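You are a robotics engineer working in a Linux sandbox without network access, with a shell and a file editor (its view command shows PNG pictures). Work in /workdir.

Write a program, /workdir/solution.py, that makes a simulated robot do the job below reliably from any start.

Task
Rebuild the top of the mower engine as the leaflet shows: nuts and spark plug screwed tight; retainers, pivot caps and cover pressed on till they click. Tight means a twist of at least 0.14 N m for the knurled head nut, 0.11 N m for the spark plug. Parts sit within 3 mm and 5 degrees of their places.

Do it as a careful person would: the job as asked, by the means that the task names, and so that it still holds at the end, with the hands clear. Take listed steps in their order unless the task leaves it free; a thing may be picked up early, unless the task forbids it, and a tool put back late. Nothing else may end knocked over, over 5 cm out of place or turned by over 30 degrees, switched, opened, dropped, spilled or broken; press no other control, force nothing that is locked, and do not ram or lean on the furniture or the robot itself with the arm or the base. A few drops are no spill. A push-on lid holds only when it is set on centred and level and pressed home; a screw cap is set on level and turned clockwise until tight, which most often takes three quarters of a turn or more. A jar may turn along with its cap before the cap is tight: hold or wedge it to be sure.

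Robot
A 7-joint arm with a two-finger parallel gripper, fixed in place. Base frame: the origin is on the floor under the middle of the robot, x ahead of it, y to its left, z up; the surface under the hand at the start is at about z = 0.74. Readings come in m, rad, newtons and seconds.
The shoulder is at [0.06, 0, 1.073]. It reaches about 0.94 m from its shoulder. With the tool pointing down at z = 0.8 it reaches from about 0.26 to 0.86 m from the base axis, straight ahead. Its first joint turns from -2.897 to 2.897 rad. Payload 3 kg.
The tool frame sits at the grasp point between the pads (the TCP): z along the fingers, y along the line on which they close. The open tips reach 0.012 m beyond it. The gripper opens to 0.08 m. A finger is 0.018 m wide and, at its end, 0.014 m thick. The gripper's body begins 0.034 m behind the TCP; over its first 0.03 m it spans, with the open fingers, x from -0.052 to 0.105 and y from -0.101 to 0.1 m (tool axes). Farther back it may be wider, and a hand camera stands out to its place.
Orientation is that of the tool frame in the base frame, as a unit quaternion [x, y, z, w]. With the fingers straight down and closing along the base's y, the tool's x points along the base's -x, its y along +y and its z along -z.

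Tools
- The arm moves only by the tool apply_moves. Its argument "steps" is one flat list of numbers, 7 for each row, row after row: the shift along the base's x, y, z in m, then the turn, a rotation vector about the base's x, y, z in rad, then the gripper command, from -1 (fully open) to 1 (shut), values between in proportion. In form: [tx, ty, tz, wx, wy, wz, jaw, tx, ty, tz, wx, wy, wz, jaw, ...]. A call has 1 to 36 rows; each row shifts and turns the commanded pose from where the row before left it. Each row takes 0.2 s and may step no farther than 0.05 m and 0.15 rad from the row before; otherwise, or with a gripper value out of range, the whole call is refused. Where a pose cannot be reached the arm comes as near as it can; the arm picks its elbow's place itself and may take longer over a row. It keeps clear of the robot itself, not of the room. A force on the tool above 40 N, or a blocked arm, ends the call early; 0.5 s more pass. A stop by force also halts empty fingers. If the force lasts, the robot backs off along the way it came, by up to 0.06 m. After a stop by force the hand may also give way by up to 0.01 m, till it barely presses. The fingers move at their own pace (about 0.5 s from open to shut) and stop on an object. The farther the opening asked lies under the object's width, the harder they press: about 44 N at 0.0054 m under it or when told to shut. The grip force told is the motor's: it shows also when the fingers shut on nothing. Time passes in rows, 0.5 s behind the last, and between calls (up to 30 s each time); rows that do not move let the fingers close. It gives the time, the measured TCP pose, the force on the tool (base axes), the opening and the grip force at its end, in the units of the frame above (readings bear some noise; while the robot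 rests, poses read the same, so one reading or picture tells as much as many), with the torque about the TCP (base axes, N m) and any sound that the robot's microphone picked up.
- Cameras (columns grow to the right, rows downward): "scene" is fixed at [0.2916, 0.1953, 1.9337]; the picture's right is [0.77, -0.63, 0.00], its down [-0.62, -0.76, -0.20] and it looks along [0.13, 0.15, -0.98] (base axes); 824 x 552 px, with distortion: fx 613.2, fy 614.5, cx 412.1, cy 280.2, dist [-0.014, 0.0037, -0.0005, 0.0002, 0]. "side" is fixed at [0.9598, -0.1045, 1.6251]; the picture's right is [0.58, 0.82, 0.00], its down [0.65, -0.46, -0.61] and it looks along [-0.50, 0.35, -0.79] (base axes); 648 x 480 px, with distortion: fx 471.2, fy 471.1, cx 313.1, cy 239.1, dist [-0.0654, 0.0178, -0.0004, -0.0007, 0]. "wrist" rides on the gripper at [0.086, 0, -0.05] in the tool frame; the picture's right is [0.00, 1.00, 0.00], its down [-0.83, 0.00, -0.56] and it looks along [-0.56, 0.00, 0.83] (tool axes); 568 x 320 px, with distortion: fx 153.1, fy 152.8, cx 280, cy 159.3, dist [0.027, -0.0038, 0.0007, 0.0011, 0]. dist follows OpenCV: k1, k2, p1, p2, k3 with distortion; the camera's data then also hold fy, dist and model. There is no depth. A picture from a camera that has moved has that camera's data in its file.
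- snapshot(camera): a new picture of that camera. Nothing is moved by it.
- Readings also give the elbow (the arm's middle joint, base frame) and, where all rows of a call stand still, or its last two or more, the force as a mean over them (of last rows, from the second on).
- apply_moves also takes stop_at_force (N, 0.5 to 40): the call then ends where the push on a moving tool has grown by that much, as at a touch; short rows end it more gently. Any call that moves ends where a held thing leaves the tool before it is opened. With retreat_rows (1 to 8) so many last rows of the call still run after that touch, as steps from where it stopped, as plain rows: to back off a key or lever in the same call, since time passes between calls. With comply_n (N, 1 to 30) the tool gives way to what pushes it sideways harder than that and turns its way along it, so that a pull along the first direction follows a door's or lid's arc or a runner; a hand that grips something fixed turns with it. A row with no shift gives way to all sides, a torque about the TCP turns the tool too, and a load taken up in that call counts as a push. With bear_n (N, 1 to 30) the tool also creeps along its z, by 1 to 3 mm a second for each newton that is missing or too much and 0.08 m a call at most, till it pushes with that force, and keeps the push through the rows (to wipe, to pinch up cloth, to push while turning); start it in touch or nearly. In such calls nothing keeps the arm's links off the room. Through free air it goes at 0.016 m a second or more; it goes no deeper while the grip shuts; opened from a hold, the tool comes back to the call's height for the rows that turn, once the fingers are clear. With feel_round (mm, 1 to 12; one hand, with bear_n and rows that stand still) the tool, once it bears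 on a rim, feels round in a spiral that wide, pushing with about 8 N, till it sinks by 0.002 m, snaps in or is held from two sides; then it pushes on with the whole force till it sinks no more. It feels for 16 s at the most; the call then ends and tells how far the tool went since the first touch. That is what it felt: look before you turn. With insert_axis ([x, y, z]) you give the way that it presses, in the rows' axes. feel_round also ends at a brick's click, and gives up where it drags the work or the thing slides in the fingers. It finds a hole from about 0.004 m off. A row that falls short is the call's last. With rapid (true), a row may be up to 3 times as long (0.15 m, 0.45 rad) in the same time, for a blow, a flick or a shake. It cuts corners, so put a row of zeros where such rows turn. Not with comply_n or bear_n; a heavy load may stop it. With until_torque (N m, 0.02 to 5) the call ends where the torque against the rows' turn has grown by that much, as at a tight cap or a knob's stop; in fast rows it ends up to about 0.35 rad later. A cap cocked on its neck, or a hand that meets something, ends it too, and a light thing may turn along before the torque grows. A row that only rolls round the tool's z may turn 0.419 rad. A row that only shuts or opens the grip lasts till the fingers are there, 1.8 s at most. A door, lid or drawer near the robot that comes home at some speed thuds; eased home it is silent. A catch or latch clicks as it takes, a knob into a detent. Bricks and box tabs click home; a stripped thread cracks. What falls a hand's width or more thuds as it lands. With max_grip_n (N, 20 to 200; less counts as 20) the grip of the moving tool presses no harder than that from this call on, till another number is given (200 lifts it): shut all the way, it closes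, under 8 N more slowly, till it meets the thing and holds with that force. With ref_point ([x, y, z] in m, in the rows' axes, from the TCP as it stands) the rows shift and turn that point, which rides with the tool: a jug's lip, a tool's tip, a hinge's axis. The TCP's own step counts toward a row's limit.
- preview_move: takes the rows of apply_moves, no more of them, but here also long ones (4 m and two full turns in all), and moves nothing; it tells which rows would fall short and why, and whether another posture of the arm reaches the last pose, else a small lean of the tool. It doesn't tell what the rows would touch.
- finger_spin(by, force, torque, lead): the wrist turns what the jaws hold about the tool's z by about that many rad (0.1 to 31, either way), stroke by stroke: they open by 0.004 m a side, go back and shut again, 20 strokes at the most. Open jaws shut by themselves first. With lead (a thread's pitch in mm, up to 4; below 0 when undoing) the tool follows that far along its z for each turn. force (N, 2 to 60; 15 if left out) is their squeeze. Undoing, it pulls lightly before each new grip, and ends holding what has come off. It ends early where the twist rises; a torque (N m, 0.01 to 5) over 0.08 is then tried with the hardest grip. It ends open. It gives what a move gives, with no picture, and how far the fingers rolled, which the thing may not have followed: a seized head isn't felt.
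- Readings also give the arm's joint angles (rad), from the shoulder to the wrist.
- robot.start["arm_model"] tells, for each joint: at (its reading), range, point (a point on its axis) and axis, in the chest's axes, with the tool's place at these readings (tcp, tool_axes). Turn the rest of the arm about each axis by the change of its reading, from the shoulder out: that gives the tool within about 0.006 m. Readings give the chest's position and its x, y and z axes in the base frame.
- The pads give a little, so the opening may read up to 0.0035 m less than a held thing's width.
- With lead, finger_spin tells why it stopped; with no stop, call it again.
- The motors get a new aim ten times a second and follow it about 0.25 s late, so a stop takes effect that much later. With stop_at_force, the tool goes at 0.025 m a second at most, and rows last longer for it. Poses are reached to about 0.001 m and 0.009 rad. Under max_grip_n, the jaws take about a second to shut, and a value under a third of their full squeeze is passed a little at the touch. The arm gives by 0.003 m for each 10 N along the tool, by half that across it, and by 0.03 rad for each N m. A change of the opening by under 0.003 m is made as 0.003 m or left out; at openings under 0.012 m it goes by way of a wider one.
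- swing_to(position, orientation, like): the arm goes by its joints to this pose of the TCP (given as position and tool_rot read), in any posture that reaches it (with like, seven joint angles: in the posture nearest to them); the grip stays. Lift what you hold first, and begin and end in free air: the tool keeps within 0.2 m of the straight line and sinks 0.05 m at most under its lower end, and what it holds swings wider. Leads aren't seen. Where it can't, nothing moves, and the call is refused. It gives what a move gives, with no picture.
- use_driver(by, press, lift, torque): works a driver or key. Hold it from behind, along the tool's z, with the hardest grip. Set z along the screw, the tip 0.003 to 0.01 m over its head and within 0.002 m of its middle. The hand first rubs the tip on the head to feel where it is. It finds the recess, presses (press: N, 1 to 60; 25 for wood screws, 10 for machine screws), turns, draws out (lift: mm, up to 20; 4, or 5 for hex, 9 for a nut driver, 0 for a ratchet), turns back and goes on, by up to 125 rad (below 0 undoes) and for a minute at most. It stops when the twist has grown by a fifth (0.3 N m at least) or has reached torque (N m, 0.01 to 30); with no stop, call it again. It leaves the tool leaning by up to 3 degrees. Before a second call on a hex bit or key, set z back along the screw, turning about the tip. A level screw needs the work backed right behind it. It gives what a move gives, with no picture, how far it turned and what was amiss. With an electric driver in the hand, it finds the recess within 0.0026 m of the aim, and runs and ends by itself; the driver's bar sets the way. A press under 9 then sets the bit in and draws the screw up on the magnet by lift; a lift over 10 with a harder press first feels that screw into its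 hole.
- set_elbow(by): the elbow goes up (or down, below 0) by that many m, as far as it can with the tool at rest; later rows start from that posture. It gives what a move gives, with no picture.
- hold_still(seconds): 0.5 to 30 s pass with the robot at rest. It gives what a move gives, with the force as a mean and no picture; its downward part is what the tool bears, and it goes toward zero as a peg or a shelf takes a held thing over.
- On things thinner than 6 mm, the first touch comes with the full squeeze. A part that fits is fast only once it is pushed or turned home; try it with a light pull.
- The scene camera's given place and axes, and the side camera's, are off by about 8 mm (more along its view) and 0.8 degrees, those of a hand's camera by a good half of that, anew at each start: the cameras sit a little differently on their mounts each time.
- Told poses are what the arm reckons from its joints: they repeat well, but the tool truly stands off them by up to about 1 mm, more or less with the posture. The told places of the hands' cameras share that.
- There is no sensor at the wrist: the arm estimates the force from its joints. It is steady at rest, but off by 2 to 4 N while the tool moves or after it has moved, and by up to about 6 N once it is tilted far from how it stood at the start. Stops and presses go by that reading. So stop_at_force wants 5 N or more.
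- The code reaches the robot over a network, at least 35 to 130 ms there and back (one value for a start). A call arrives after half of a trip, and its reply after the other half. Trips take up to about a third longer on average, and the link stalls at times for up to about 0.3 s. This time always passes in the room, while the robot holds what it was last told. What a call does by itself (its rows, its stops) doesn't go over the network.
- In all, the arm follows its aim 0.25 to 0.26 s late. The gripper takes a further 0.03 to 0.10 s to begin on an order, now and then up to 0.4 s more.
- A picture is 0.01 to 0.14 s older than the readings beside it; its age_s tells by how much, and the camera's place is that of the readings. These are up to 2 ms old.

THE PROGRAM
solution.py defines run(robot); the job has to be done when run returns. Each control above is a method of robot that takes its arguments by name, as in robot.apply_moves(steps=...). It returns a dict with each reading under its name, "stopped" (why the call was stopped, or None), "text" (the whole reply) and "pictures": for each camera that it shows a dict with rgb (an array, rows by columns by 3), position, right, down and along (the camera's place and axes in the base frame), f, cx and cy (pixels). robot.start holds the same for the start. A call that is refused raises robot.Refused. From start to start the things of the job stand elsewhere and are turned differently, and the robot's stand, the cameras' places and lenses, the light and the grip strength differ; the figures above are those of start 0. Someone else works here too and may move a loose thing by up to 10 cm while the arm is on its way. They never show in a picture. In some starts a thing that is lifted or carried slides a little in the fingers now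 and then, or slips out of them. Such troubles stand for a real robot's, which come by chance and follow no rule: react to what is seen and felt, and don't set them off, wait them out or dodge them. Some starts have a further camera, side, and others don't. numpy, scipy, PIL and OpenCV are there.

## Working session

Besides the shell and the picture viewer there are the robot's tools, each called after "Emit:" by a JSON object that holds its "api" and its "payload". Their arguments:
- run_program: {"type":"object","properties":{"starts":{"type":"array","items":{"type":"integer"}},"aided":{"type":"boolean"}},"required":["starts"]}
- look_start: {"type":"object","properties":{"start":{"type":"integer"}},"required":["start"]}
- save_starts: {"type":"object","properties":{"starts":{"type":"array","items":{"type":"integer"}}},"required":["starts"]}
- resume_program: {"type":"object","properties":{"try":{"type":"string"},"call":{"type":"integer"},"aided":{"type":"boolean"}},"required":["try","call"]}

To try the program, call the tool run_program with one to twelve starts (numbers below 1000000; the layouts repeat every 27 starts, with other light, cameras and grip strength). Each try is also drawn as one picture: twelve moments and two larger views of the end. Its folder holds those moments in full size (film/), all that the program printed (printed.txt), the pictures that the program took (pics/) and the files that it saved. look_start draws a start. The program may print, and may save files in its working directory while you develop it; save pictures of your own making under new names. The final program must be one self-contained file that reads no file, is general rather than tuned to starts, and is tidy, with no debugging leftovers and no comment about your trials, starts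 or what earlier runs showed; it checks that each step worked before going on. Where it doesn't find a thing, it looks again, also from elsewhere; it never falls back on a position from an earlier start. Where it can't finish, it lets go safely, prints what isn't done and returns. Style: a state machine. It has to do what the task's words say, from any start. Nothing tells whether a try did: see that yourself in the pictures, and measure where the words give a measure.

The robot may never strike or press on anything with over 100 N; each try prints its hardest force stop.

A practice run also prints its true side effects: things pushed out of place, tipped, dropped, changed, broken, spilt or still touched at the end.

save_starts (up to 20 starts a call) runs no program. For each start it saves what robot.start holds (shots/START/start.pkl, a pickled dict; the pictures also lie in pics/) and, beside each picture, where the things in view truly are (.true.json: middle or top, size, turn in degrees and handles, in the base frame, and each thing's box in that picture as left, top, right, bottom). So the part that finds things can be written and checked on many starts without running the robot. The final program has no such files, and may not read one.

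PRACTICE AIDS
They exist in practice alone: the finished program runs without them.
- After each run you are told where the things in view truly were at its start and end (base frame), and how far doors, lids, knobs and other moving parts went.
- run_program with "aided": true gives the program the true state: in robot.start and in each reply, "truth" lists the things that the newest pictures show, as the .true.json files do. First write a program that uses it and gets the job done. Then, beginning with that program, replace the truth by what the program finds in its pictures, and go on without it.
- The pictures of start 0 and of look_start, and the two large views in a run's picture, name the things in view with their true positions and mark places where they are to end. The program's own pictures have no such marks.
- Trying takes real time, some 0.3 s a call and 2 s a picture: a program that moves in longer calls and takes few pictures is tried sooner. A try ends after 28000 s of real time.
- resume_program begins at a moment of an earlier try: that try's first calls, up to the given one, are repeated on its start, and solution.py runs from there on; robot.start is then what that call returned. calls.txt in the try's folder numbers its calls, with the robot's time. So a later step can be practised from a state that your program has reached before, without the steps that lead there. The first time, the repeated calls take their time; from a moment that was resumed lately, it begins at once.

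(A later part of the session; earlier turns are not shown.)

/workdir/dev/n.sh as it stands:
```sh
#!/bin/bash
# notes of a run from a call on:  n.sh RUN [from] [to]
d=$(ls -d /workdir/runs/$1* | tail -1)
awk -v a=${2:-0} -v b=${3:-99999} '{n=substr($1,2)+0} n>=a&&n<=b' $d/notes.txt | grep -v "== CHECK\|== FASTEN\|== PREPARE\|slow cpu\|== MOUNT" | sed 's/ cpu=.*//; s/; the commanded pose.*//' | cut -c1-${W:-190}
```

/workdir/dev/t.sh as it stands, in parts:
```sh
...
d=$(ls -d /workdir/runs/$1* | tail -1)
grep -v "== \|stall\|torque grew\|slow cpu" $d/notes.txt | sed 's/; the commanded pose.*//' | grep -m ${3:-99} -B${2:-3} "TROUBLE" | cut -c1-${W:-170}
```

Emit:
{"api": "run_program", "payload": {"starts": [2,3,5,8,10,13,17,18], "aided": true}}

```text
start 2: the program ran to its end; ended at 2269 s after 1458 calls; force stops 0; side effects: none; picture: runs/052_start2/film.png
truly, at the start (base frame, m): copper head gasket middle [0.754, 0.218, 0.755], turned -101.0 degrees; cylinder head middle [0.573, 0.184, 0.78], turned 51.0 degrees; push rod middle [0.855, -0.284, 0.808], turned -111.0 degrees; valve spring middle [0.747, -0.151, 0.75], turned 159.0 degrees; rocker arm middle [0.782, 0.427, 0.745], turned 1.0 degrees; push rod middle [0.835, -0.333, 0.808], turned -111.0 degrees; valve spring middle [0.545, -0.155, 0.75], turned -154.0 degrees; rocker arm middle [0.634, 0.499, 0.745], turned 131.0 degrees; knurled head nut middle [0.578, -0.387, 0.749], turned 160.0 degrees; knurled head nut middle [0.549, 0.014, 0.749], turned -110.0 degrees; knurled head nut middle [0.585, -0.343, 0.749], turned 153.0 degrees; knurled head nut middle [0.678, -0.248, 0.749], turned 52.0 degrees; spark plug middle [0.627, -0.147, 0.75], turned -75.0 degrees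; spring retainer middle [0.677, -0.349, 0.744], turned 23.0 degrees; spring retainer middle [0.524, -0.359, 0.744], turned 109.0 degrees; red pivot cap middle [0.541, -0.267, 0.748], turned -44.0 degrees
truly, at the end (base frame, m): copper head gasket middle [0.697, 0.0, 0.901], turned -90.0 degrees; cylinder head middle [0.698, 0.001, 0.942], turned -90.0 degrees; push rod middle [0.855, -0.284, 0.808], turned -111.0 degrees; valve spring middle [0.747, -0.151, 0.75], turned 159.0 degrees; rocker arm middle [0.782, 0.427, 0.745], turned 1.0 degrees; push rod middle [0.835, -0.333, 0.808], turned -111.0 degrees; valve spring middle [0.545, -0.155, 0.75], turned -154.0 degrees; rocker arm middle [0.634, 0.499, 0.745], turned 131.0 degrees; knurled head nut middle [0.578, -0.387, 0.749], turned 160.0 degrees; knurled head nut middle [0.549, 0.014, 0.749], turned -110.0 degrees; knurled head nut middle [0.72, 0.048, 0.944], turned -152.0 degrees; knurled head nut middle [0.678, -0.248, 0.749], turned 52.0 degrees; spark plug middle [0.627, -0.147, 0.75], turned -75.0 degrees; spring retainer middle [0.677, -0.349, 0.744], turned 23.0 degrees; spring retainer middle [0.524, -0.359, 0.744], turned 109.0 degrees; red pivot cap middle [0.541, -0.267, 0.748], turned -44.0 degrees
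Trouble: the nut does not come tight.
Trouble: the nut does not come tight.
Trouble: the nut does not come tight.
Trouble: the nut does not come tight.
Trouble: the nut does not come tight.
Trouble: the nut does not come tight.
Trouble: the nut does not come tight.
Trouble: the nut does not come tight.
Not done: nut, nut, nut, nut, spark plug, spring, spring, retainer, retainer, push rod, push rod, rocker, rocker, pivot cap, pivot cap, cover.

start 3: the program ran to its end; ended at 2160 s after 1386 calls; force stops 0; side effects: none; picture: runs/052_start3/film.png
truly, at the start (base frame, m): copper head gasket middle [0.325, 0.631, 0.755], turned -38.0 degrees; cylinder head middle [0.169, 0.53, 0.78], turned 110.0 degrees; push rod middle [0.677, 0.316, 0.808], turned -46.0 degrees; valve spring middle [0.6, 0.103, 0.75], turned 57.0 degrees; rocker arm middle [0.244, 0.834, 0.745], turned 172.0 degrees; push rod middle [0.712, 0.277, 0.808], turned -46.0 degrees; valve spring middle [0.673, 0.481, 0.75], turned -108.0 degrees; rocker arm middle [0.407, 0.706, 0.745], turned 1.0 degrees; knurled head nut middle [0.539, 0.266, 0.749], turned -26.0 degrees; knurled head nut middle [0.514, 0.223, 0.749], turned 132.0 degrees; knurled head nut middle [0.703, -0.018, 0.749], turned 86.0 degrees; knurled head nut middle [0.553, 0.21, 0.749], turned 41.0 degrees; spark plug middle [0.45, 0.205, 0.75], turned -124.0 degrees; spring retainer middle [0.557, 0.576, 0.744], turned 118.0 degrees; spring retainer middle [0.755, 0.442, 0.744], turned 97.0 degrees; red pivot cap middle [0.589, 0.148, 0.748], turned 51.0 degrees
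truly, at the end (base frame, m): copper head gasket middle [0.458, 0.457, 0.901], turned -45.0 degrees; cylinder head middle [0.457, 0.458, 0.942], turned -45.0 degrees; push rod middle [0.677, 0.316, 0.808], turned -46.0 degrees; valve spring middle [0.6, 0.103, 0.75], turned 57.0 degrees; rocker arm middle [0.244, 0.834, 0.745], turned 172.0 degrees; push rod middle [0.712, 0.277, 0.808], turned -46.0 degrees; valve spring middle [0.673, 0.481, 0.75], turned -108.0 degrees; rocker arm middle [0.407, 0.706, 0.745], turned 1.0 degrees; knurled head nut middle [0.44, 0.508, 0.944], turned 16.0 degrees; knurled head nut middle [0.514, 0.223, 0.749], turned 132.0 degrees; knurled head nut middle [0.703, -0.018, 0.749], turned 86.0 degrees; knurled head nut middle [0.553, 0.21, 0.749], turned 41.0 degrees; spark plug middle [0.45, 0.205, 0.75], turned -124.0 degrees; spring retainer middle [0.69, 0.13, 0.744], turned -81.0 degrees; spring retainer middle [0.755, 0.442, 0.744], turned 97.0 degrees; red pivot cap middle [0.589, 0.148, 0.748], turned 51.0 degrees
Trouble: the nut does not come tight.
Trouble: the nut does not come tight.
Trouble: the nut does not come tight.
Trouble: the nut does not come tight.
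Trouble: the nut does not come tight.
Trouble: the nut does not come tight.
Trouble: the nut does not come tight.
Trouble: the nut does not come tight.
Not done: nut, nut, nut, nut, spark plug, spring, spring, retainer, retainer, push rod, push rod, rocker, rocker, pivot cap, pivot cap, cover.

start 5: the program ran to its end; ended at 2354 s after 1449 calls; force stops 0; side effects: none; picture: runs/052_start5/film.png
truly, at the start (base frame, m): copper head gasket middle [0.745, 0.125, 0.755], turned -90.0 degrees; cylinder head middle [0.587, 0.19, 0.78], turned -56.0 degrees; push rod middle [0.719, -0.414, 0.808], turned -95.0 degrees; valve spring middle [0.552, -0.259, 0.75], turned -64.0 degrees; rocker arm middle [0.577, 0.053, 0.745], turned 72.0 degrees; push rod middle [0.713, -0.466, 0.808], turned -95.0 degrees; valve spring middle [0.505, -0.244, 0.75], turned -97.0 degrees; rocker arm middle [0.556, 0.324, 0.745], turned 80.0 degrees; knurled head nut middle [0.595, -0.253, 0.749], turned 114.0 degrees; knurled head nut middle [0.645, -0.385, 0.749], turned -179.0 degrees; knurled head nut middle [0.531, -0.337, 0.749], turned 115.0 degrees; knurled head nut middle [0.531, -0.55, 0.749], turned 135.0 degrees; spark plug middle [0.59, -0.073, 0.75], turned 178.0 degrees; spring retainer middle [0.628, -0.49, 0.744], turned -158.0 degrees; spring retainer middle [0.807, -0.279, 0.744], turned -19.0 degrees; red pivot cap middle [0.821, -0.207, 0.748], turned -1.0 degrees
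truly, at the end (base frame, m): copper head gasket middle [0.696, -0.1, 0.901], turned -90.0 degrees; cylinder head middle [0.697, -0.099, 0.942], turned -90.0 degrees; push rod middle [0.719, -0.414, 0.808], turned -95.0 degrees; valve spring middle [0.552, -0.259, 0.75], turned -64.0 degrees; rocker arm middle [0.577, 0.053, 0.745], turned 72.0 degrees; push rod middle [0.713, -0.466, 0.808], turned -95.0 degrees; valve spring middle [0.505, -0.244, 0.75], turned -97.0 degrees; rocker arm middle [0.556, 0.324, 0.745], turned 80.0 degrees; knurled head nut middle [0.72, -0.052, 0.944], turned 163.0 degrees; knurled head nut middle [0.645, -0.385, 0.749], turned -179.0 degrees; knurled head nut middle [0.531, -0.337, 0.749], turned 115.0 degrees; knurled head nut middle [0.531, -0.55, 0.749], turned 135.0 degrees; spark plug middle [0.726, 0.3, 0.75], turned 174.0 degrees; spring retainer middle [0.628, -0.49, 0.744], turned -158.0 degrees; spring retainer middle [0.648, -0.3, 0.744], turned 49.0 degrees; red pivot cap middle [0.549, -0.44, 0.748], turned 164.0 degrees
Trouble: the nut does not come tight.
Trouble: the nut does not come tight.
Trouble: the nut does not come tight.
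Trouble: the nut does not come tight.
Trouble: the nut does not come tight.
Trouble: the nut does not come tight.
Trouble: the nut does not come tight.
Trouble: the nut does not come tight.
Not done: nut, nut, nut, nut, spark plug, spring, spring, retainer, retainer, push rod, push rod, rocker, rocker, pivot cap, pivot cap, cover.

start 8: the program ran to its end; ended at 2315 s after 1497 calls; force stops 0; side effects: none; picture: runs/052_start8/film.png
truly, at the start (base frame, m): copper head gasket middle [0.5, 0.654, 0.755], turned -97.0 degrees; cylinder head middle [0.295, 0.591, 0.78], turned -85.0 degrees; push rod middle [0.495, 0.126, 0.808], turned -71.0 degrees; valve spring middle [0.63, 0.381, 0.75], turned 129.0 degrees; rocker arm middle [0.392, 0.641, 0.745], turned 15.0 degrees; push rod middle [0.51, 0.076, 0.808], turned -71.0 degrees; valve spring middle [0.315, 0.323, 0.75], turned -33.0 degrees; rocker arm middle [0.656, 0.436, 0.745], turned -109.0 degrees; knurled head nut middle [0.31, 0.187, 0.749], turned -180.0 degrees; knurled head nut middle [0.584, 0.337, 0.749], turned -119.0 degrees; knurled head nut middle [0.388, -0.028, 0.749], turned -100.0 degrees; knurled head nut middle [0.609, 0.167, 0.749], turned -116.0 degrees; spark plug middle [0.601, 0.262, 0.75], turned 27.0 degrees; spring retainer middle [0.335, 0.25, 0.744], turned -14.0 degrees; spring retainer middle [0.337, -0.053, 0.744], turned 31.0 degrees; red pivot cap middle [0.335, 0.042, 0.748], turned 14.0 degrees
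truly, at the end (base frame, m): copper head gasket middle [0.447, 0.4, 0.901], turned -90.0 degrees; cylinder head middle [0.448, 0.4, 0.942], turned -91.0 degrees; push rod middle [0.495, 0.126, 0.808], turned -71.0 degrees; valve spring middle [0.63, 0.381, 0.75], turned 129.0 degrees; rocker arm middle [0.698, -0.141, 0.745], turned -103.0 degrees; push rod middle [0.51, 0.076, 0.808], turned -71.0 degrees; valve spring middle [0.315, 0.323, 0.75], turned -33.0 degrees; rocker arm middle [0.656, 0.436, 0.745], turned -109.0 degrees; knurled head nut middle [0.31, 0.187, 0.749], turned -180.0 degrees; knurled head nut middle [0.584, 0.337, 0.749], turned -119.0 degrees; knurled head nut middle [0.388, -0.028, 0.749], turned -100.0 degrees; knurled head nut middle [0.47, 0.448, 0.944], turned -21.0 degrees; spark plug middle [0.601, 0.262, 0.75], turned 27.0 degrees; spring retainer middle [0.335, 0.25, 0.744], turned -14.0 degrees; spring retainer middle [0.337, -0.053, 0.744], turned 31.0 degrees; red pivot cap middle [0.335, 0.042, 0.748], turned 14.0 degrees
Trouble: there is no room to scoop the gasket up.
Trouble: the gasket did not tip up.
Trouble: the nut does not come tight.
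Trouble: the nut does not come tight.
Trouble: the nut does not come tight.
Trouble: the nut does not come tight.
Trouble: the nut does not come tight.
Trouble: the nut does not come tight.
Trouble: the nut does not come tight.
Trouble: the nut does not come tight.
Not done: nut, nut, nut, nut, spark plug, spring, spring, retainer, retainer, push rod, push rod, rocker, rocker, pivot cap, pivot cap, cover.

start 10: the program ran to its end; ended at 3096 s after 1977 calls; force stops 2, the hardest at 40 N; side effects: none; picture: runs/052_start10/film.png
truly, at the start (base frame, m): copper head gasket middle [0.556, -0.05, 0.755], turned -103.0 degrees; cylinder head middle [0.307, -0.076, 0.78], turned 99.0 degrees; push rod middle [0.5, -0.568, 0.808], turned -87.0 degrees; valve spring middle [0.314, -0.55, 0.75], turned 172.0 degrees; rocker arm middle [0.512, 0.128, 0.745], turned -49.0 degrees; push rod middle [0.502, -0.62, 0.808], turned -87.0 degrees; valve spring middle [0.436, -0.504, 0.75], turned 170.0 degrees; rocker arm middle [0.286, 0.123, 0.745], turned 109.0 degrees; knurled head nut middle [0.29, -0.431, 0.749], turned -64.0 degrees; knurled head nut middle [0.339, -0.607, 0.749], turned -117.0 degrees; knurled head nut middle [0.598, -0.304, 0.749], turned -92.0 degrees; knurled head nut middle [0.428, -0.649, 0.749], turned 131.0 degrees; spark plug middle [0.585, -0.248, 0.75], turned -81.0 degrees; spring retainer middle [0.337, -0.708, 0.744], turned 5.0 degrees; spring retainer middle [0.265, -0.639, 0.744], turned 127.0 degrees; red pivot cap middle [0.264, -0.278, 0.748], turned -62.0 degrees
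truly, at the end (base frame, m): copper head gasket middle [0.446, -0.3, 0.901], turned -90.0 degrees; cylinder head middle [0.447, -0.301, 0.942], turned -90.0 degrees; push rod middle [0.5, -0.568, 0.808], turned -87.0 degrees; valve spring middle [0.314, -0.55, 0.75], turned 172.0 degrees; rocker arm middle [0.512, 0.128, 0.745], turned -49.0 degrees; push rod middle [0.502, -0.62, 0.808], turned -87.0 degrees; valve spring middle [0.436, -0.504, 0.75], turned 170.0 degrees; rocker arm middle [0.286, 0.123, 0.745], turned 109.0 degrees; knurled head nut middle [0.47, -0.252, 0.944], turned 39.0 degrees; knurled head nut middle [0.404, -0.348, 0.944], turned -13.0 degrees; knurled head nut middle [0.598, -0.304, 0.749], turned -92.0 degrees; knurled head nut middle [0.47, -0.348, 0.944], turned -116.0 degrees; spark plug middle [0.585, -0.248, 0.75], turned -81.0 degrees; spring retainer middle [0.337, -0.708, 0.744], turned 5.0 degrees; spring retainer middle [0.265, -0.639, 0.744], turned 127.0 degrees; red pivot cap middle [0.264, -0.278, 0.748], turned -62.0 degrees
Trouble: the arm was stopped on its way.
Trouble: the fingers did not close on the head as they should.
Trouble: the arm was stopped on its way.
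Trouble: the nut does not come tight.
Trouble: the nut does not come tight.
Trouble: the nut does not come tight.
Trouble: the nut does not come tight.
Trouble: the nut does not come tight.
Trouble: the nut does not come tight.
Trouble: the nut does not come tight.
Trouble: the nut does not come tight.
Trouble: the nut does not come tight.
Trouble: the nut does not come tight.
Trouble: the nut does not come tight.
Trouble: the nut does not come tight.
Not done: nut, nut, spark plug, spring, spring, retainer, retainer, push rod, push rod, rocker, rocker, pivot cap, pivot cap, cover.

start 13: the program ran to its end; ended at 2316 s after 1336 calls; force stops 0; side effects: none; picture: runs/052_start13/film.png
truly, at the start (base frame, m): copper head gasket middle [0.263, 0.72, 0.755], turned -49.0 degrees; cylinder head middle [0.153, 0.607, 0.78], turned -26.0 degrees; push rod middle [0.636, 0.371, 0.808], turned -47.0 degrees; valve spring middle [0.47, 0.314, 0.75], turned -127.0 degrees; rocker arm middle [0.076, 0.741, 0.745], turned -16.0 degrees; push rod middle [0.67, 0.332, 0.808], turned -47.0 degrees; valve spring middle [0.821, 0.383, 0.75], turned 122.0 degrees; rocker arm middle [0.174, 0.816, 0.745], turned -79.0 degrees; knurled head nut middle [0.53, 0.282, 0.749], turned 120.0 degrees; knurled head nut middle [0.689, 0.49, 0.749], turned 116.0 degrees; knurled head nut middle [0.563, 0.197, 0.749], turned 101.0 degrees; knurled head nut middle [0.605, 0.217, 0.749], turned 160.0 degrees; spark plug middle [0.485, 0.203, 0.75], turned -35.0 degrees; spring retainer middle [0.672, 0.11, 0.744], turned 113.0 degrees; spring retainer middle [0.608, 0.567, 0.744], turned -69.0 degrees; red pivot cap middle [0.355, 0.317, 0.748], turned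 80.0 degrees
truly, at the end (base frame, m): copper head gasket middle [0.386, 0.528, 0.901], turned -45.0 degrees; cylinder head middle [0.386, 0.528, 0.942], turned -45.0 degrees; push rod middle [0.636, 0.371, 0.808], turned -47.0 degrees; valve spring middle [0.47, 0.314, 0.75], turned -127.0 degrees; rocker arm middle [0.721, 0.021, 0.745], turned -88.0 degrees; push rod middle [0.67, 0.332, 0.808], turned -47.0 degrees; valve spring middle [0.821, 0.383, 0.75], turned 122.0 degrees; rocker arm middle [0.174, 0.816, 0.745], turned -79.0 degrees; knurled head nut middle [0.39, 0.464, 0.944], turned -103.0 degrees; knurled head nut middle [0.689, 0.49, 0.749], turned 116.0 degrees; knurled head nut middle [0.369, 0.578, 0.944], turned -107.0 degrees; knurled head nut middle [0.605, 0.217, 0.749], turned 160.0 degrees; spark plug middle [0.485, 0.203, 0.75], turned -35.0 degrees; spring retainer middle [0.672, 0.11, 0.744], turned 113.0 degrees; spring retainer middle [0.608, 0.567, 0.744], turned -69.0 degrees; red pivot cap middle [0.355, 0.317, 0.748], turned 80.0 degrees
Trouble: the arm was stopped on its way.
Trouble: the arm was stopped on its way.
Trouble: the nut does not come tight.
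Trouble: the nut does not come tight.
Trouble: the nut does not come tight.
Trouble: the nut does not come tight.
Trouble: the nut does not come tight.
Trouble: the nut does not come tight.
Trouble: the nut does not come tight.
Trouble: the nut does not come tight.
Trouble: the nut does not come tight.
Trouble: the nut does not come tight.
Not done: nut, nut, nut, spark plug, spring, spring, retainer, retainer, push rod, push rod, rocker, rocker, pivot cap, pivot cap, cover.

start 17: the program ran to its end; ended at 2326 s after 1421 calls; force stops 0; side effects: none; picture: runs/052_start17/film.png
truly, at the start (base frame, m): copper head gasket middle [0.313, 0.665, 0.755], turned -30.0 degrees; cylinder head middle [0.226, 0.525, 0.78], turned -36.0 degrees; push rod middle [0.655, 0.265, 0.808], turned -43.0 degrees; valve spring middle [0.562, 0.142, 0.75], turned 34.0 degrees; rocker arm middle [0.134, 0.622, 0.745], turned 156.0 degrees; push rod middle [0.693, 0.229, 0.808], turned -43.0 degrees; valve spring middle [0.264, 0.409, 0.75], turned 72.0 degrees; rocker arm middle [0.232, 0.829, 0.745], turned 115.0 degrees; knurled head nut middle [0.675, 0.108, 0.749], turned -2.0 degrees; knurled head nut middle [0.754, 0.344, 0.749], turned 135.0 degrees; knurled head nut middle [0.622, 0.049, 0.749], turned 151.0 degrees; knurled head nut middle [0.641, 0.157, 0.749], turned 167.0 degrees; spark plug middle [0.612, 0.22, 0.75], turned 10.0 degrees; spring retainer middle [0.681, -0.011, 0.744], turned 46.0 degrees; spring retainer middle [0.64, 0.413, 0.744], turned 108.0 degrees; red pivot cap middle [0.55, 0.349, 0.748], turned -172.0 degrees
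truly, at the end (base frame, m): copper head gasket middle [0.456, 0.457, 0.901], turned -45.0 degrees; cylinder head middle [0.457, 0.458, 0.942], turned -45.0 degrees; push rod middle [0.655, 0.265, 0.808], turned -43.0 degrees; valve spring middle [0.562, 0.142, 0.75], turned 34.0 degrees; rocker arm middle [0.134, 0.622, 0.745], turned 156.0 degrees; push rod middle [0.693, 0.229, 0.808], turned -43.0 degrees; valve spring middle [0.264, 0.409, 0.75], turned 72.0 degrees; rocker arm middle [0.232, 0.829, 0.745], turned 115.0 degrees; knurled head nut middle [0.675, 0.108, 0.749], turned -2.0 degrees; knurled head nut middle [0.754, 0.344, 0.749], turned 135.0 degrees; knurled head nut middle [0.622, 0.049, 0.749], turned 151.0 degrees; knurled head nut middle [0.44, 0.508, 0.944], turned -130.0 degrees; spark plug middle [0.612, 0.22, 0.75], turned 10.0 degrees; spring retainer middle [0.681, -0.011, 0.744], turned 46.0 degrees; spring retainer middle [0.64, 0.413, 0.744], turned 108.0 degrees; red pivot cap middle [0.47, 0.21, 0.748], turned -56.0 degrees
Trouble: the nut does not come tight.
Trouble: the nut does not come tight.
Trouble: the nut does not come tight.
Trouble: the nut does not come tight.
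Trouble: the nut does not come tight.
Trouble: the nut does not come tight.
Trouble: the nut does not come tight.
Trouble: the nut does not come tight.
Not done: nut, nut, nut, nut, spark plug, spring, spring, retainer, retainer, push rod, push rod, rocker, rocker, pivot cap, pivot cap, cover.

start 18: the program ran to its end; ended at 2110 s after 1235 calls; force stops 0; side effects: none; picture: runs/052_start18/film.png
truly, at the start (base frame, m): copper head gasket middle [0.758, 0.104, 0.755], turned -107.0 degrees; cylinder head middle [0.528, 0.128, 0.78], turned 175.0 degrees; push rod middle [0.678, -0.379, 0.808], turned -94.0 degrees; valve spring middle [0.511, -0.279, 0.75], turned -148.0 degrees; rocker arm middle [0.537, 0.299, 0.745], turned 19.0 degrees; push rod middle [0.673, -0.432, 0.808], turned -94.0 degrees; valve spring middle [0.749, -0.437, 0.75], turned 61.0 degrees; rocker arm middle [0.758, 0.234, 0.745], turned -28.0 degrees; knurled head nut middle [0.715, -0.267, 0.749], turned 169.0 degrees; knurled head nut middle [0.462, -0.106, 0.749], turned 162.0 degrees; knurled head nut middle [0.642, -0.51, 0.749], turned 169.0 degrees; knurled head nut middle [0.888, -0.24, 0.749], turned -175.0 degrees; spark plug middle [0.781, -0.227, 0.75], turned -84.0 degrees; spring retainer middle [0.548, -0.52, 0.744], turned 117.0 degrees; spring retainer middle [0.672, -0.25, 0.744], turned 77.0 degrees; red pivot cap middle [0.761, -0.535, 0.748], turned -120.0 degrees
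truly, at the end (base frame, m): copper head gasket middle [0.646, -0.1, 0.901], turned -90.0 degrees; cylinder head middle [0.647, -0.1, 0.942], turned -90.0 degrees; push rod middle [0.678, -0.379, 0.808], turned -94.0 degrees; valve spring middle [0.511, -0.279, 0.75], turned -148.0 degrees; rocker arm middle [0.537, 0.299, 0.745], turned 19.0 degrees; push rod middle [0.673, -0.432, 0.808], turned -94.0 degrees; valve spring middle [0.749, -0.437, 0.75], turned 61.0 degrees; rocker arm middle [0.558, -0.4, 0.745], turned -129.0 degrees; knurled head nut middle [0.715, -0.267, 0.749], turned 169.0 degrees; knurled head nut middle [0.67, -0.052, 0.944], turned -102.0 degrees; knurled head nut middle [0.575, 0.139, 0.749], turned -65.0 degrees; knurled head nut middle [0.888, -0.24, 0.749], turned -175.0 degrees; spark plug middle [0.676, 0.24, 0.75], turned -69.0 degrees; spring retainer middle [0.548, -0.52, 0.744], turned 117.0 degrees; spring retainer middle [0.498, -0.461, 0.744], turned -25.0 degrees; red pivot cap middle [0.761, -0.535, 0.748], turned -120.0 degrees
Trouble: the nut does not come tight.
Trouble: the nut does not come tight.
Trouble: the nut does not come tight.
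Trouble: the nut does not come tight.
Trouble: the arm was stopped on its way.
Trouble: the nut keeps moving.
Trouble: the nut keeps moving.
Trouble: the nut keeps moving.
Trouble: the nut keeps moving.
Trouble: the nut's thread does not catch.
Trouble: the nut keeps moving.
Trouble: the nut's thread does not catch.
Not done: nut, nut, nut, spark plug, spring, spring, retainer, retainer, push rod, push rod, rocker, rocker, pivot cap, pivot cap, cover.
```

```bash
cd /workdir; dev/n.sh 052_start2 0 420 | head -60; grep -n "until_torque" runs/052_start2/trace.txt | sed -n '18,30p' | cut -c1-250; grep -h -B3 -A1 "refused" runs/051_*/notes.txt | cut -c1-300 | head -12
```

```text
[2 v1 t0] == LOCATE gasket
[20 v7 t32] calibrate match=0.87 mount=(1.27,1.82,4.2,-4.2,-0.68,5.0) z=898.3
[26 v7 t43] deck touch above=1.67 z=900.0
[26 v7 t43] calibrate match=0.87 mount=(1.26,2.7,2.7,-3.8,-0.65,5.0) z=900.0
[27 v7 t45] == SURVEY gasket
[51 v14 t86] relocate head at=(-177.4,-105.7,-126.0)
[55 v15 t105] sight head match=0.75 seen=1.00 share=0.79 moved=1.11
[61 v15 t114] grip head gap=60.0 force=35.6 miss=(0.26,-0.00,-0.10) cost=0.00
[70 v15 t133] relocate cover at=(-399.3,-99.9,-160.0)
[74 v16 t143] sight cover match=0.96 seen=0.92 share=0.85 moved=0.84
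[76 v17 t145] sight cover match=0.92 seen=0.94 share=0.85 moved=0.20
[78 v18 t146] sight cover match=0.90 seen=0.92 share=0.84 moved=0.05
[80 v19 t148] sight cover match=0.96 seen=0.94 share=0.85 moved=0.20
[86 v19 t157] grip cover gap=67.0 force=35.0 miss=(0.24,0.00,0.60) cost=0.00
[102 v21 t184] sight gasket match=0.88 seen=1.00 share=0.74 moved=0.39
[108 v21 t195] rail gap=9.0
[111 v21 t202] == FETCH gasket
[113 v22 t203] measure gasket match=0.88 seen=0.93 at=(0.44,1.39,0.63) turn=(-0.07,-0.01,-0.88)
[113 v22 t203] measure gasket's stand match=0.88 seen=0.37 at=(0.25,-3.3,0.00) turn=(0.00,0.00,-0.29)
[113 v22 t203] offset left=(-34.6,-24.7,0.00) yaw=-0.59
[118 v22 t211] gasket touch above=0.30
[122 v23 t219] measure gasket match=0.93 seen=1.00 at=(1.08,2.3,0.23) turn=(-0.22,0.21,1.01)
[122 v23 t219] measure gasket's stand match=0.86 seen=0.38 at=(-0.72,0.30,0.00) turn=(0.00,0.00,-0.31)
[122 v23 t219] offset left=(-7.7,-6.1,0.00) yaw=0.73
[126 v23 t225] gasket touch above=0.20
[130 v24 t230] measure gasket match=0.91 seen=1.00 at=(-1.12,-1.19,0.35) turn=(-0.15,-0.37,-0.38)
[130 v24 t230] measure gasket's stand match=0.71 seen=0.53 at=(-0.22,-0.38,0.00) turn=(0.00,0.00,-0.15)
[130 v24 t230] offset left=(-0.35,-0.06,0.00) yaw=0.51
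[137 v25 t245] leaning slant=0.00 match=0.79 seen=0.97 edge=(0.42,38.8,5.5) turn=(-0.17,48.6,0.07) foot=(40.3,8.9,-9.3)
[139 v25 t248] pinch gap=1.00
[139 v25 t248] held tcp=(-59.0,10.4,-0.75)
[145 v27 t259] held gasket aimed=0.92 match=0.92 at=(1.14,0.19,0.05) turn=0.39 steep=0.90
[149 v27 t266] gasket stop x=0 y=0 above=42.7
[153 v27 t271] gasket stop x=1.20 y=0.00 above=42.6
[157 v27 t276] gasket stop x=0.60 y=1.04 above=43.1
[159 v27 t279] gasket stop x=-0.60 y=1.04 above=43.6
[167 v28 t293] inspect gasket 90 0 match=0.54 seen=0.94 at=(-0.29,-0.03,0.00) turn=0.00 share=0.66
[169 v29 t299] inspect gasket 270 0 match=0.68 seen=1.00 at=(0.13,0.04,0.00) turn=0.55 share=0.74
[177 v29 t319] rail gap=9.0
[180 v29 t325] == FETCH head
[184 v30 t336] sight head match=0.75 seen=1.00 share=0.68 moved=1.80
[188 v30 t342] grip head gap=60.0 force=34.9 miss=(-0.06,-0.00,0.00) cost=0.00
[193 v31 t352] load head held=0.66 match=0.35 seen=0.73 slide=3.0
[195 v31 t360] lower above=0.20 off=(0.11,0.01) force=(0.58,-1.25,0.60)
[199 v32 t364] inspect head 90 0 match=0.53 seen=1.00 at=(-0.45,0.63,0.00) turn=-0.04 share=0.65
[203 v33 t372] inspect head 270 0 match=0.70 seen=1.00 at=(-0.72,0.58,0.00) turn=-0.01 share=0.67
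[203 v33 t372] head match=0.71 seen=1.00 at=(-0.69,0.55,35.6) yaw=-0.19
[203 v33 t372] == FETCH nut
[207 v34 t380] sight nut match=0.95 seen=1.00 share=0.92 moved=2.7
[214 v34 t390] grip nut gap=16.2 force=35.0 miss=(-0.10,-0.00,0.30) cost=0.00
[219 v35 t398] load nut held=0.95 match=0.27 seen=0.68 slide=5.6
[221 v35 t402] lower above=7.3 off=(-0.17,0.38) force=(-0.80,0.40,-0.20)
[222 v35 t404] lower above=7.2 off=(-0.17,0.38) force=(-1.90,0.60,0.20)
[225 v35 t412] pull risen=0.00 force=(-0.83,-2.4,-5.5)
[232 v35 t423] !! {'stopped': 'stopped in row 6: the torque grew by the amount asked
[232 v35 t423] stall 0 gone=60.1 gap=16.2 twist=0.20
[268 v35 t480] !! {'stopped': 'stopped in row 7: the torque grew by the amount asked
[268 v35 t480] stall 9 gone=98.1 gap=16.0 twist=0.07
[336 v35 t584] !! {'stopped': 'stopped in row 4: the torque grew by the amount asked
[336 v35 t584] stall 26 gone=25.1 gap=16.0 twist=0.34
264:300 apply_moves n7 {'until_torque': 0.22} t529.3 p[0.7198, 0.0477, 0.9601] F[-0.4, -0.2, -1.0] T[-0.16, -0.06, 0.0] g0.016 34.6 q[0.206, 0.456, -0.152, 1.735, 0.082, 0.956, -0.501] 
268:304 apply_moves n7 {'until_torque': 0.22} t536.6 p[0.7202, 0.0477, 0.9599] F[0.5, 0.7, 0.2] T[-0.19, 0.05, 0.17] g0.016 34.7 q[0.208, 0.457, -0.155, 1.735, 0.082, 0.953, -0.499] 
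272:308 apply_moves n7 {'until_torque': 0.22} t543.3 p[0.7197, 0.0473, 0.9604] F[-0.7, 0.1, 0.2] T[0.01, -0.17, 0.17] g0.0158 35.4 q[0.206, 0.454, -0.152, 1.738, 0.084, 0.953, -0.496] 
276:312 apply_moves n7 {'until_torque': 0.22} t549.1 p[0.7195, 0.0472, 0.9601] F[-1.4, 0.6, -1.7] T[-0.03, -0.19, 0.13] g0.0158 35.2 q[0.204, 0.456, -0.152, 1.735, 0.086, 0.956, -0.501] 
280:316 apply_moves n7 {'until_torque': 0.22} t555.3 p[0.7199, 0.0475, 0.96] F[-1.4, 0.6, 0.3] T[-0.15, 0.04, 0.11] g0.0158 34.8 q[0.206, 0.456, -0.152, 1.737, 0.084, 0.953, -0.499] 
284:320 apply_moves n7 {'until_torque': 0.22} t561.3 p[0.7198, 0.0474, 0.9602] F[-2.1, 0.0, -0.8] T[-0.01, -0.3, 0.06] g0.0156 34.8 q[0.209, 0.456, -0.157, 1.737, 0.089, 0.953, -0.504] 
288:324 apply_moves n7 {'until_torque': 0.22} t567.1 p[0.7199, 0.0475, 0.9602] F[-0.1, -0.5, -0.4] T[-0.08, 0.03, -0.06] g0.0164 35.5 q[0.211, 0.457, -0.159, 1.731, 0.084, 0.96, -0.494] 
292:328 apply_moves n7 {'until_torque': 0.22} t573.4 p[0.7197, 0.0473, 0.9606] F[0.2, 0.0, -1.3] T[-0.06, -0.06, 0.1] g0.0164 34.5 q[0.208, 0.456, -0.155, 1.735, 0.084, 0.956, -0.496] 
296:332 apply_moves n7 {'until_torque': 0.22} t579.2 p[0.7196, 0.0473, 0.9606] F[-1.5, -0.6, -0.5] T[0.05, -0.06, 0.1] g0.0164 35.0 q[0.206, 0.456, -0.154, 1.733, 0.084, 0.96, -0.496] 
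300:336 apply_moves n7 {'until_torque': 0.22} t584.4 p[0.72, 0.047, 0.9606] F[-0.8, -0.3, 2.4] T[-0.18, -0.11, 0.34] g0.016 34.6 q[0.04, 0.454, 0.035, 1.731, -0.017, 0.958, -1.712] {'stopped': 'stopped in row 4: the torque grew by the amount asked; t
304:340 apply_moves n7 {'until_torque': 0.22} t589.7 p[0.7203, 0.0478, 0.9607] F[-1.4, -0.4, 0.4] T[-0.06, -0.21, 0.1] g0.0164 34.8 q[0.19, 0.456, -0.134, 1.731, 0.075, 0.958, -0.49] 
308:344 apply_moves n7 {'until_torque': 0.22} t595.5 p[0.7199, 0.0476, 0.9607] F[-2.6, -1.1, 1.1] T[0.12, 0.01, 0.04] g0.0164 35.2 q[0.194, 0.456, -0.138, 1.731, 0.073, 0.958, -0.489] 
312:348 apply_moves n7 {'until_torque': 0.22} t601.7 p[0.7199, 0.0475, 0.9603] F[0.3, -1.1, 0.0] T[0.11, 0.08, 0.12] g0.0164 35.2 q[0.194, 0.454, -0.14, 1.737, 0.077, 0.951, -0.494] 
[343 v33 t582] == FASTEN nut cpu=20.2 wall=268.1
[357 v33 t610] !! {'stopped': 'stopped in row 8: the torque grew by the amount asked; the commanded pose is now the measured one', 'stopped in row 8': 'the torque grew by the amount asked; the commanded pose is now the measured one'}
[357 v33 t610] stall 2 gone=125.7 gap=15.8 twist=0.23
[358 v33 t610] TROUBLE a move was refused (row 1 steps farther than a row can; nothing moved) 
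[358 v33 t610] == RECOVER nut cpu=20.2 wall=277.3
```

```bash
cd /workdir; for s in 3 5 8 10 13 17 18; do echo "--- $s"; grep -E "held gasket|gasket stop|held tcp|offset" runs/052_start$s/notes.txt | cut -c1-130 | head -12; done; for s in 8 10 13 18; do echo "=== $s"; grep -v "== \|stall\|torque grew\|slow cpu" runs/052_start$s/notes.txt | sed 's/; the commanded pose.*//' | grep -v "does not come tight" | grep -B3 TROUBLE | cut -c1-200 | head -40; done
```

```text
--- 3
[57 v16 t109] offset left=(-34.5,0.00,0.00) yaw=0.00
[64 v17 t121] offset left=(-4.3,-2.3,0.00) yaw=0.76
[73 v18 t133] offset left=(0.48,-0.87,0.00) yaw=0.73
[80 v19 t149] held tcp=(-59.0,9.5,-0.75)
[86 v21 t159] held gasket aimed=0.89 match=0.93 at=(1.67,0.42,0.09) turn=0.04 steep=0.98
--- 5
[70 v17 t135] offset left=(-34.5,0.00,0.00) yaw=0.00
[79 v18 t150] offset left=(-16.0,-3.7,0.00) yaw=-0.23
[86 v19 t160] offset left=(-7.8,-2.6,0.00) yaw=0.83
[93 v20 t170] offset left=(1.27,1.21,0.00) yaw=0.80
[100 v21 t187] held tcp=(-59.0,10.8,-0.75)
[106 v23 t197] held gasket aimed=0.81 match=0.78 at=(-0.27,-0.23,0.01) turn=0.09 steep=0.99
--- 8
[128 v20 t243] offset left=(-35.8,-23.6,0.00) yaw=-1.41
[137 v21 t261] offset left=(-17.5,-11.5,0.00) yaw=-2.1
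[144 v22 t271] offset left=(-2.5,-4.0,0.00) yaw=-2.1
[148 v23 t277] offset left=(-2.4,-4.4,0.00) yaw=-2.4
[163 v25 t315] offset left=(-15.0,-4.4,0.00) yaw=-0.40
[172 v26 t328] offset left=(-2.5,-2.1,0.00) yaw=-0.88
[181 v27 t347] held tcp=(-59.0,11.1,-0.75)
[187 v29 t356] held gasket aimed=0.97 match=0.94 at=(0.61,0.91,0.05) turn=0.01 steep=0.90
--- 10
[55 v16 t98] offset left=(-34.5,0.00,0.00) yaw=0.00
[64 v17 t112] offset left=(-9.2,-2.9,0.00) yaw=-0.21
[71 v18 t121] offset left=(-3.5,-1.71,0.00) yaw=0.41
[78 v19 t130] offset left=(0.83,0.02,0.00) yaw=-0.13
[87 v20 t149] held tcp=(-59.0,9.6,-0.75)
[93 v22 t159] held gasket aimed=0.72 match=0.95 at=(-0.21,1.69,0.01) turn=0.16 steep=0.60
[95 v22 t164] gasket stop x=0 y=0 above=42.8
[97 v22 t167] gasket stop x=1.20 y=0.00 above=42.7
[99 v22 t170] gasket stop x=0.60 y=1.04 above=42.5
--- 13
[128 v21 t241] offset left=(-35.7,-23.5,0.00) yaw=0.04
[135 v22 t253] offset left=(-12.8,-9.5,0.00) yaw=0.03
[142 v23 t264] offset left=(-3.4,-3.6,0.00) yaw=0.10
[151 v24 t285] held tcp=(-59.0,10.2,-0.75)
[157 v26 t295] held gasket aimed=0.20 match=0.32 at=(8.9,-13.2,-0.05) turn=-7.4 steep=0.25
[161 v26 t302] gasket stop x=0 y=0 above=42.6
[165 v26 t307] gasket stop x=1.20 y=0.00 above=43.3
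[169 v26 t312] gasket stop x=0.60 y=1.04 above=43.2
[172 v26 t316] gasket stop x=-0.60 y=1.04 above=43.4
--- 17
[72 v17 t141] offset left=(-34.5,0.00,0.00) yaw=0.00
[81 v18 t156] offset left=(-13.3,-3.0,0.00) yaw=-0.37
[88 v19 t166] offset left=(-6.2,-3.2,0.00) yaw=0.24
[95 v20 t176] offset left=(-0.67,-1.77,0.00) yaw=-0.09
[103 v21 t195] held tcp=(-59.0,10.2,-0.75)
[109 v23 t205] held gasket aimed=0.96 match=0.93 at=(1.79,0.60,0.06) turn=0.33 steep=0.92
--- 18
[88 v18 t158] offset left=(-34.9,-24.9,0.00) yaw=0.54
[95 v19 t170] offset left=(-6.1,-4.8,0.00) yaw=-1.18
[103 v20 t181] offset left=(-1.09,-1.21,0.00) yaw=-1.69
[110 v21 t198] held tcp=(-59.0,11.1,-0.75)
[116 v23 t208] held gasket aimed=0.97 match=0.93 at=(3.0,0.74,0.02) turn=0.17 steep=0.96
=== 8
[144 v22 t271] measure gasket match=0.90 seen=0.97 at=(-0.13,1.54,-0.12) turn=(-0.29,-0.16,-0.75)
[144 v22 t271] measure gasket's stand match=0.81 seen=0.51 at=(0.20,-1.00,0.00) turn=(0.00,0.00,-0.75)
[144 v22 t271] offset left=(-2.5,-4.0,0.00) yaw=-2.1
[144 v22 t271] TROUBLE there is no room to scoop the gasket up 
--
[148 v23 t277] measure gasket's stand match=0.80 seen=0.49 at=(0.17,-0.45,0.00) turn=(0.00,0.00,0.35)
[148 v23 t277] offset left=(-2.4,-4.4,0.00) yaw=-2.4
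[157 v24 t298] leaning slant=15.0 match=0.32 seen=0.97 edge=(6.4,32.8,1.33) turn=(1.61,52.7,2.6) foot=(34.9,10.7,-6.4)
[158 v24 t304] TROUBLE the gasket did not tip up 
=== 10
[111 v24 t192] sight head match=0.78 seen=0.97 share=0.89 moved=1.15
[118 v24 t202] grip head gap=59.8 force=44.1 miss=(0.62,-0.00,-2.3) cost=10.0
[119 v24 t204] !! {'stopped': 'stopped in row 5: the held thing left the tool
[119 v24 t204] TROUBLE the arm was stopped on its way 
--
[126 v26 t217] sight head match=0.78 seen=0.97 share=0.89 moved=0.21
[132 v26 t225] !! {'stopped': 'stopped in row 1: the force on the tool passed its limit at 40 N (the readings are from after the stop)
[132 v26 t225] grip head gap=63.0 force=0.10 miss=(-0.47,-0.00,-0.90) cost=10.0
[132 v26 t225] TROUBLE the fingers did not close on the head as they should 
--
[144 v28 t242] !! {'stopped': 'stopped in row 1: the force on the tool passed its limit at 40 N (the readings are from after the stop)
[144 v28 t242] grip head gap=59.8 force=44.2 miss=(0.10,-0.00,-0.90) cost=10.0
[146 v28 t246] !! {'stopped': 'stopped in row 5: the held thing left the tool
[146 v28 t246] TROUBLE the arm was stopped on its way 
=== 13
[54 v15 t106] sight head match=0.80 seen=0.94 share=0.79 moved=0.60
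[59 v15 t114] grip head gap=59.9 force=36.6 miss=(-0.35,-0.00,-0.40) cost=0.00
[61 v15 t119] !! {'stopped': 'stopped in row 9: the held thing left the tool
[61 v15 t119] TROUBLE the arm was stopped on its way 
--
[67 v16 t131] sight rocker match=1.00 seen=1.00 share=0.62 moved=0.44
[73 v16 t140] grip rocker gap=65.2 force=36.0 miss=(0.25,-0.00,-0.20) cost=10.0
[75 v16 t144] !! {'stopped': 'stopped in row 11: the held thing left the tool
[75 v16 t144] TROUBLE the arm was stopped on its way 
=== 18
[938 v40 t1483] sight nut match=0.95 seen=1.00 share=0.94 moved=2.1
[944 v40 t1492] grip nut gap=16.1 force=36.4 miss=(0.11,-0.00,-0.40) cost=0.00
[945 v40 t1493] !! {'stopped': 'stopped in row 6: the held thing left the tool
[945 v40 t1493] TROUBLE the arm was stopped on its way 
--
[973 v48 t1556] search nut moved=2.5
[975 v49 t1561] sight nut match=0.38 seen=1.00 share=0.80 moved=2.5
[979 v50 t1570] search nut moved=2.5
[979 v50 t1570] TROUBLE the nut keeps moving 
--
[1002 v57 t1621] search nut moved=0.00
[1004 v58 t1626] sight nut match=0.41 seen=1.00 share=0.70 moved=5.9
[1008 v59 t1635] search nut moved=0.00
[1008 v59 t1635] TROUBLE the nut keeps moving 
--
[1053 v74 t1729] search nut moved=0.00
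[1055 v75 t1733] sight nut match=0.45 seen=1.00 share=0.77 moved=6.6
[1057 v76 t1738] search nut moved=2.5
[1057 v76 t1738] TROUBLE the nut keeps moving 
--
[1074 v84 t1779] search nut moved=0.00
[1076 v85 t1784] sight nut match=0.31 seen=1.00 share=0.72 moved=9.8
[1078 v86 t1789] search nut moved=2.5
[1078 v86 t1789] TROUBLE the nut keeps moving 
--
[1108 v92 t1850] pull risen=2.8 force=(-1.60,-1.01,-0.94)
[1114 v92 t1868] pull risen=2.9 force=(-0.43,-0.91,1.48)
[1120 v92 t1886] pull risen=3.2 force=(-1.93,-1.35,0.81)
[1123 v92 t1895] TROUBLE the nut's thread does not catch 
--
[1177 v107 t1991] search nut moved=0.00
[1179 v108 t1993] sight nut match=0.43 seen=1.00 share=0.94 moved=1.58
[1181 v109 t1995] search nut moved=0.00
[1181 v109 t1995] TROUBLE the nut keeps moving 
--
[1209 v115 t2042] pull risen=2.7 force=(-1.15,-2.8,0.45)
[1215 v115 t2060] pull risen=2.6 force=(-1.57,-0.94,-1.31)
[1221 v115 t2078] pull risen=3.0 force=(-1.08,-1.38,0.76)
[1224 v115 t2087] TROUBLE the nut's thread does not catch 
```

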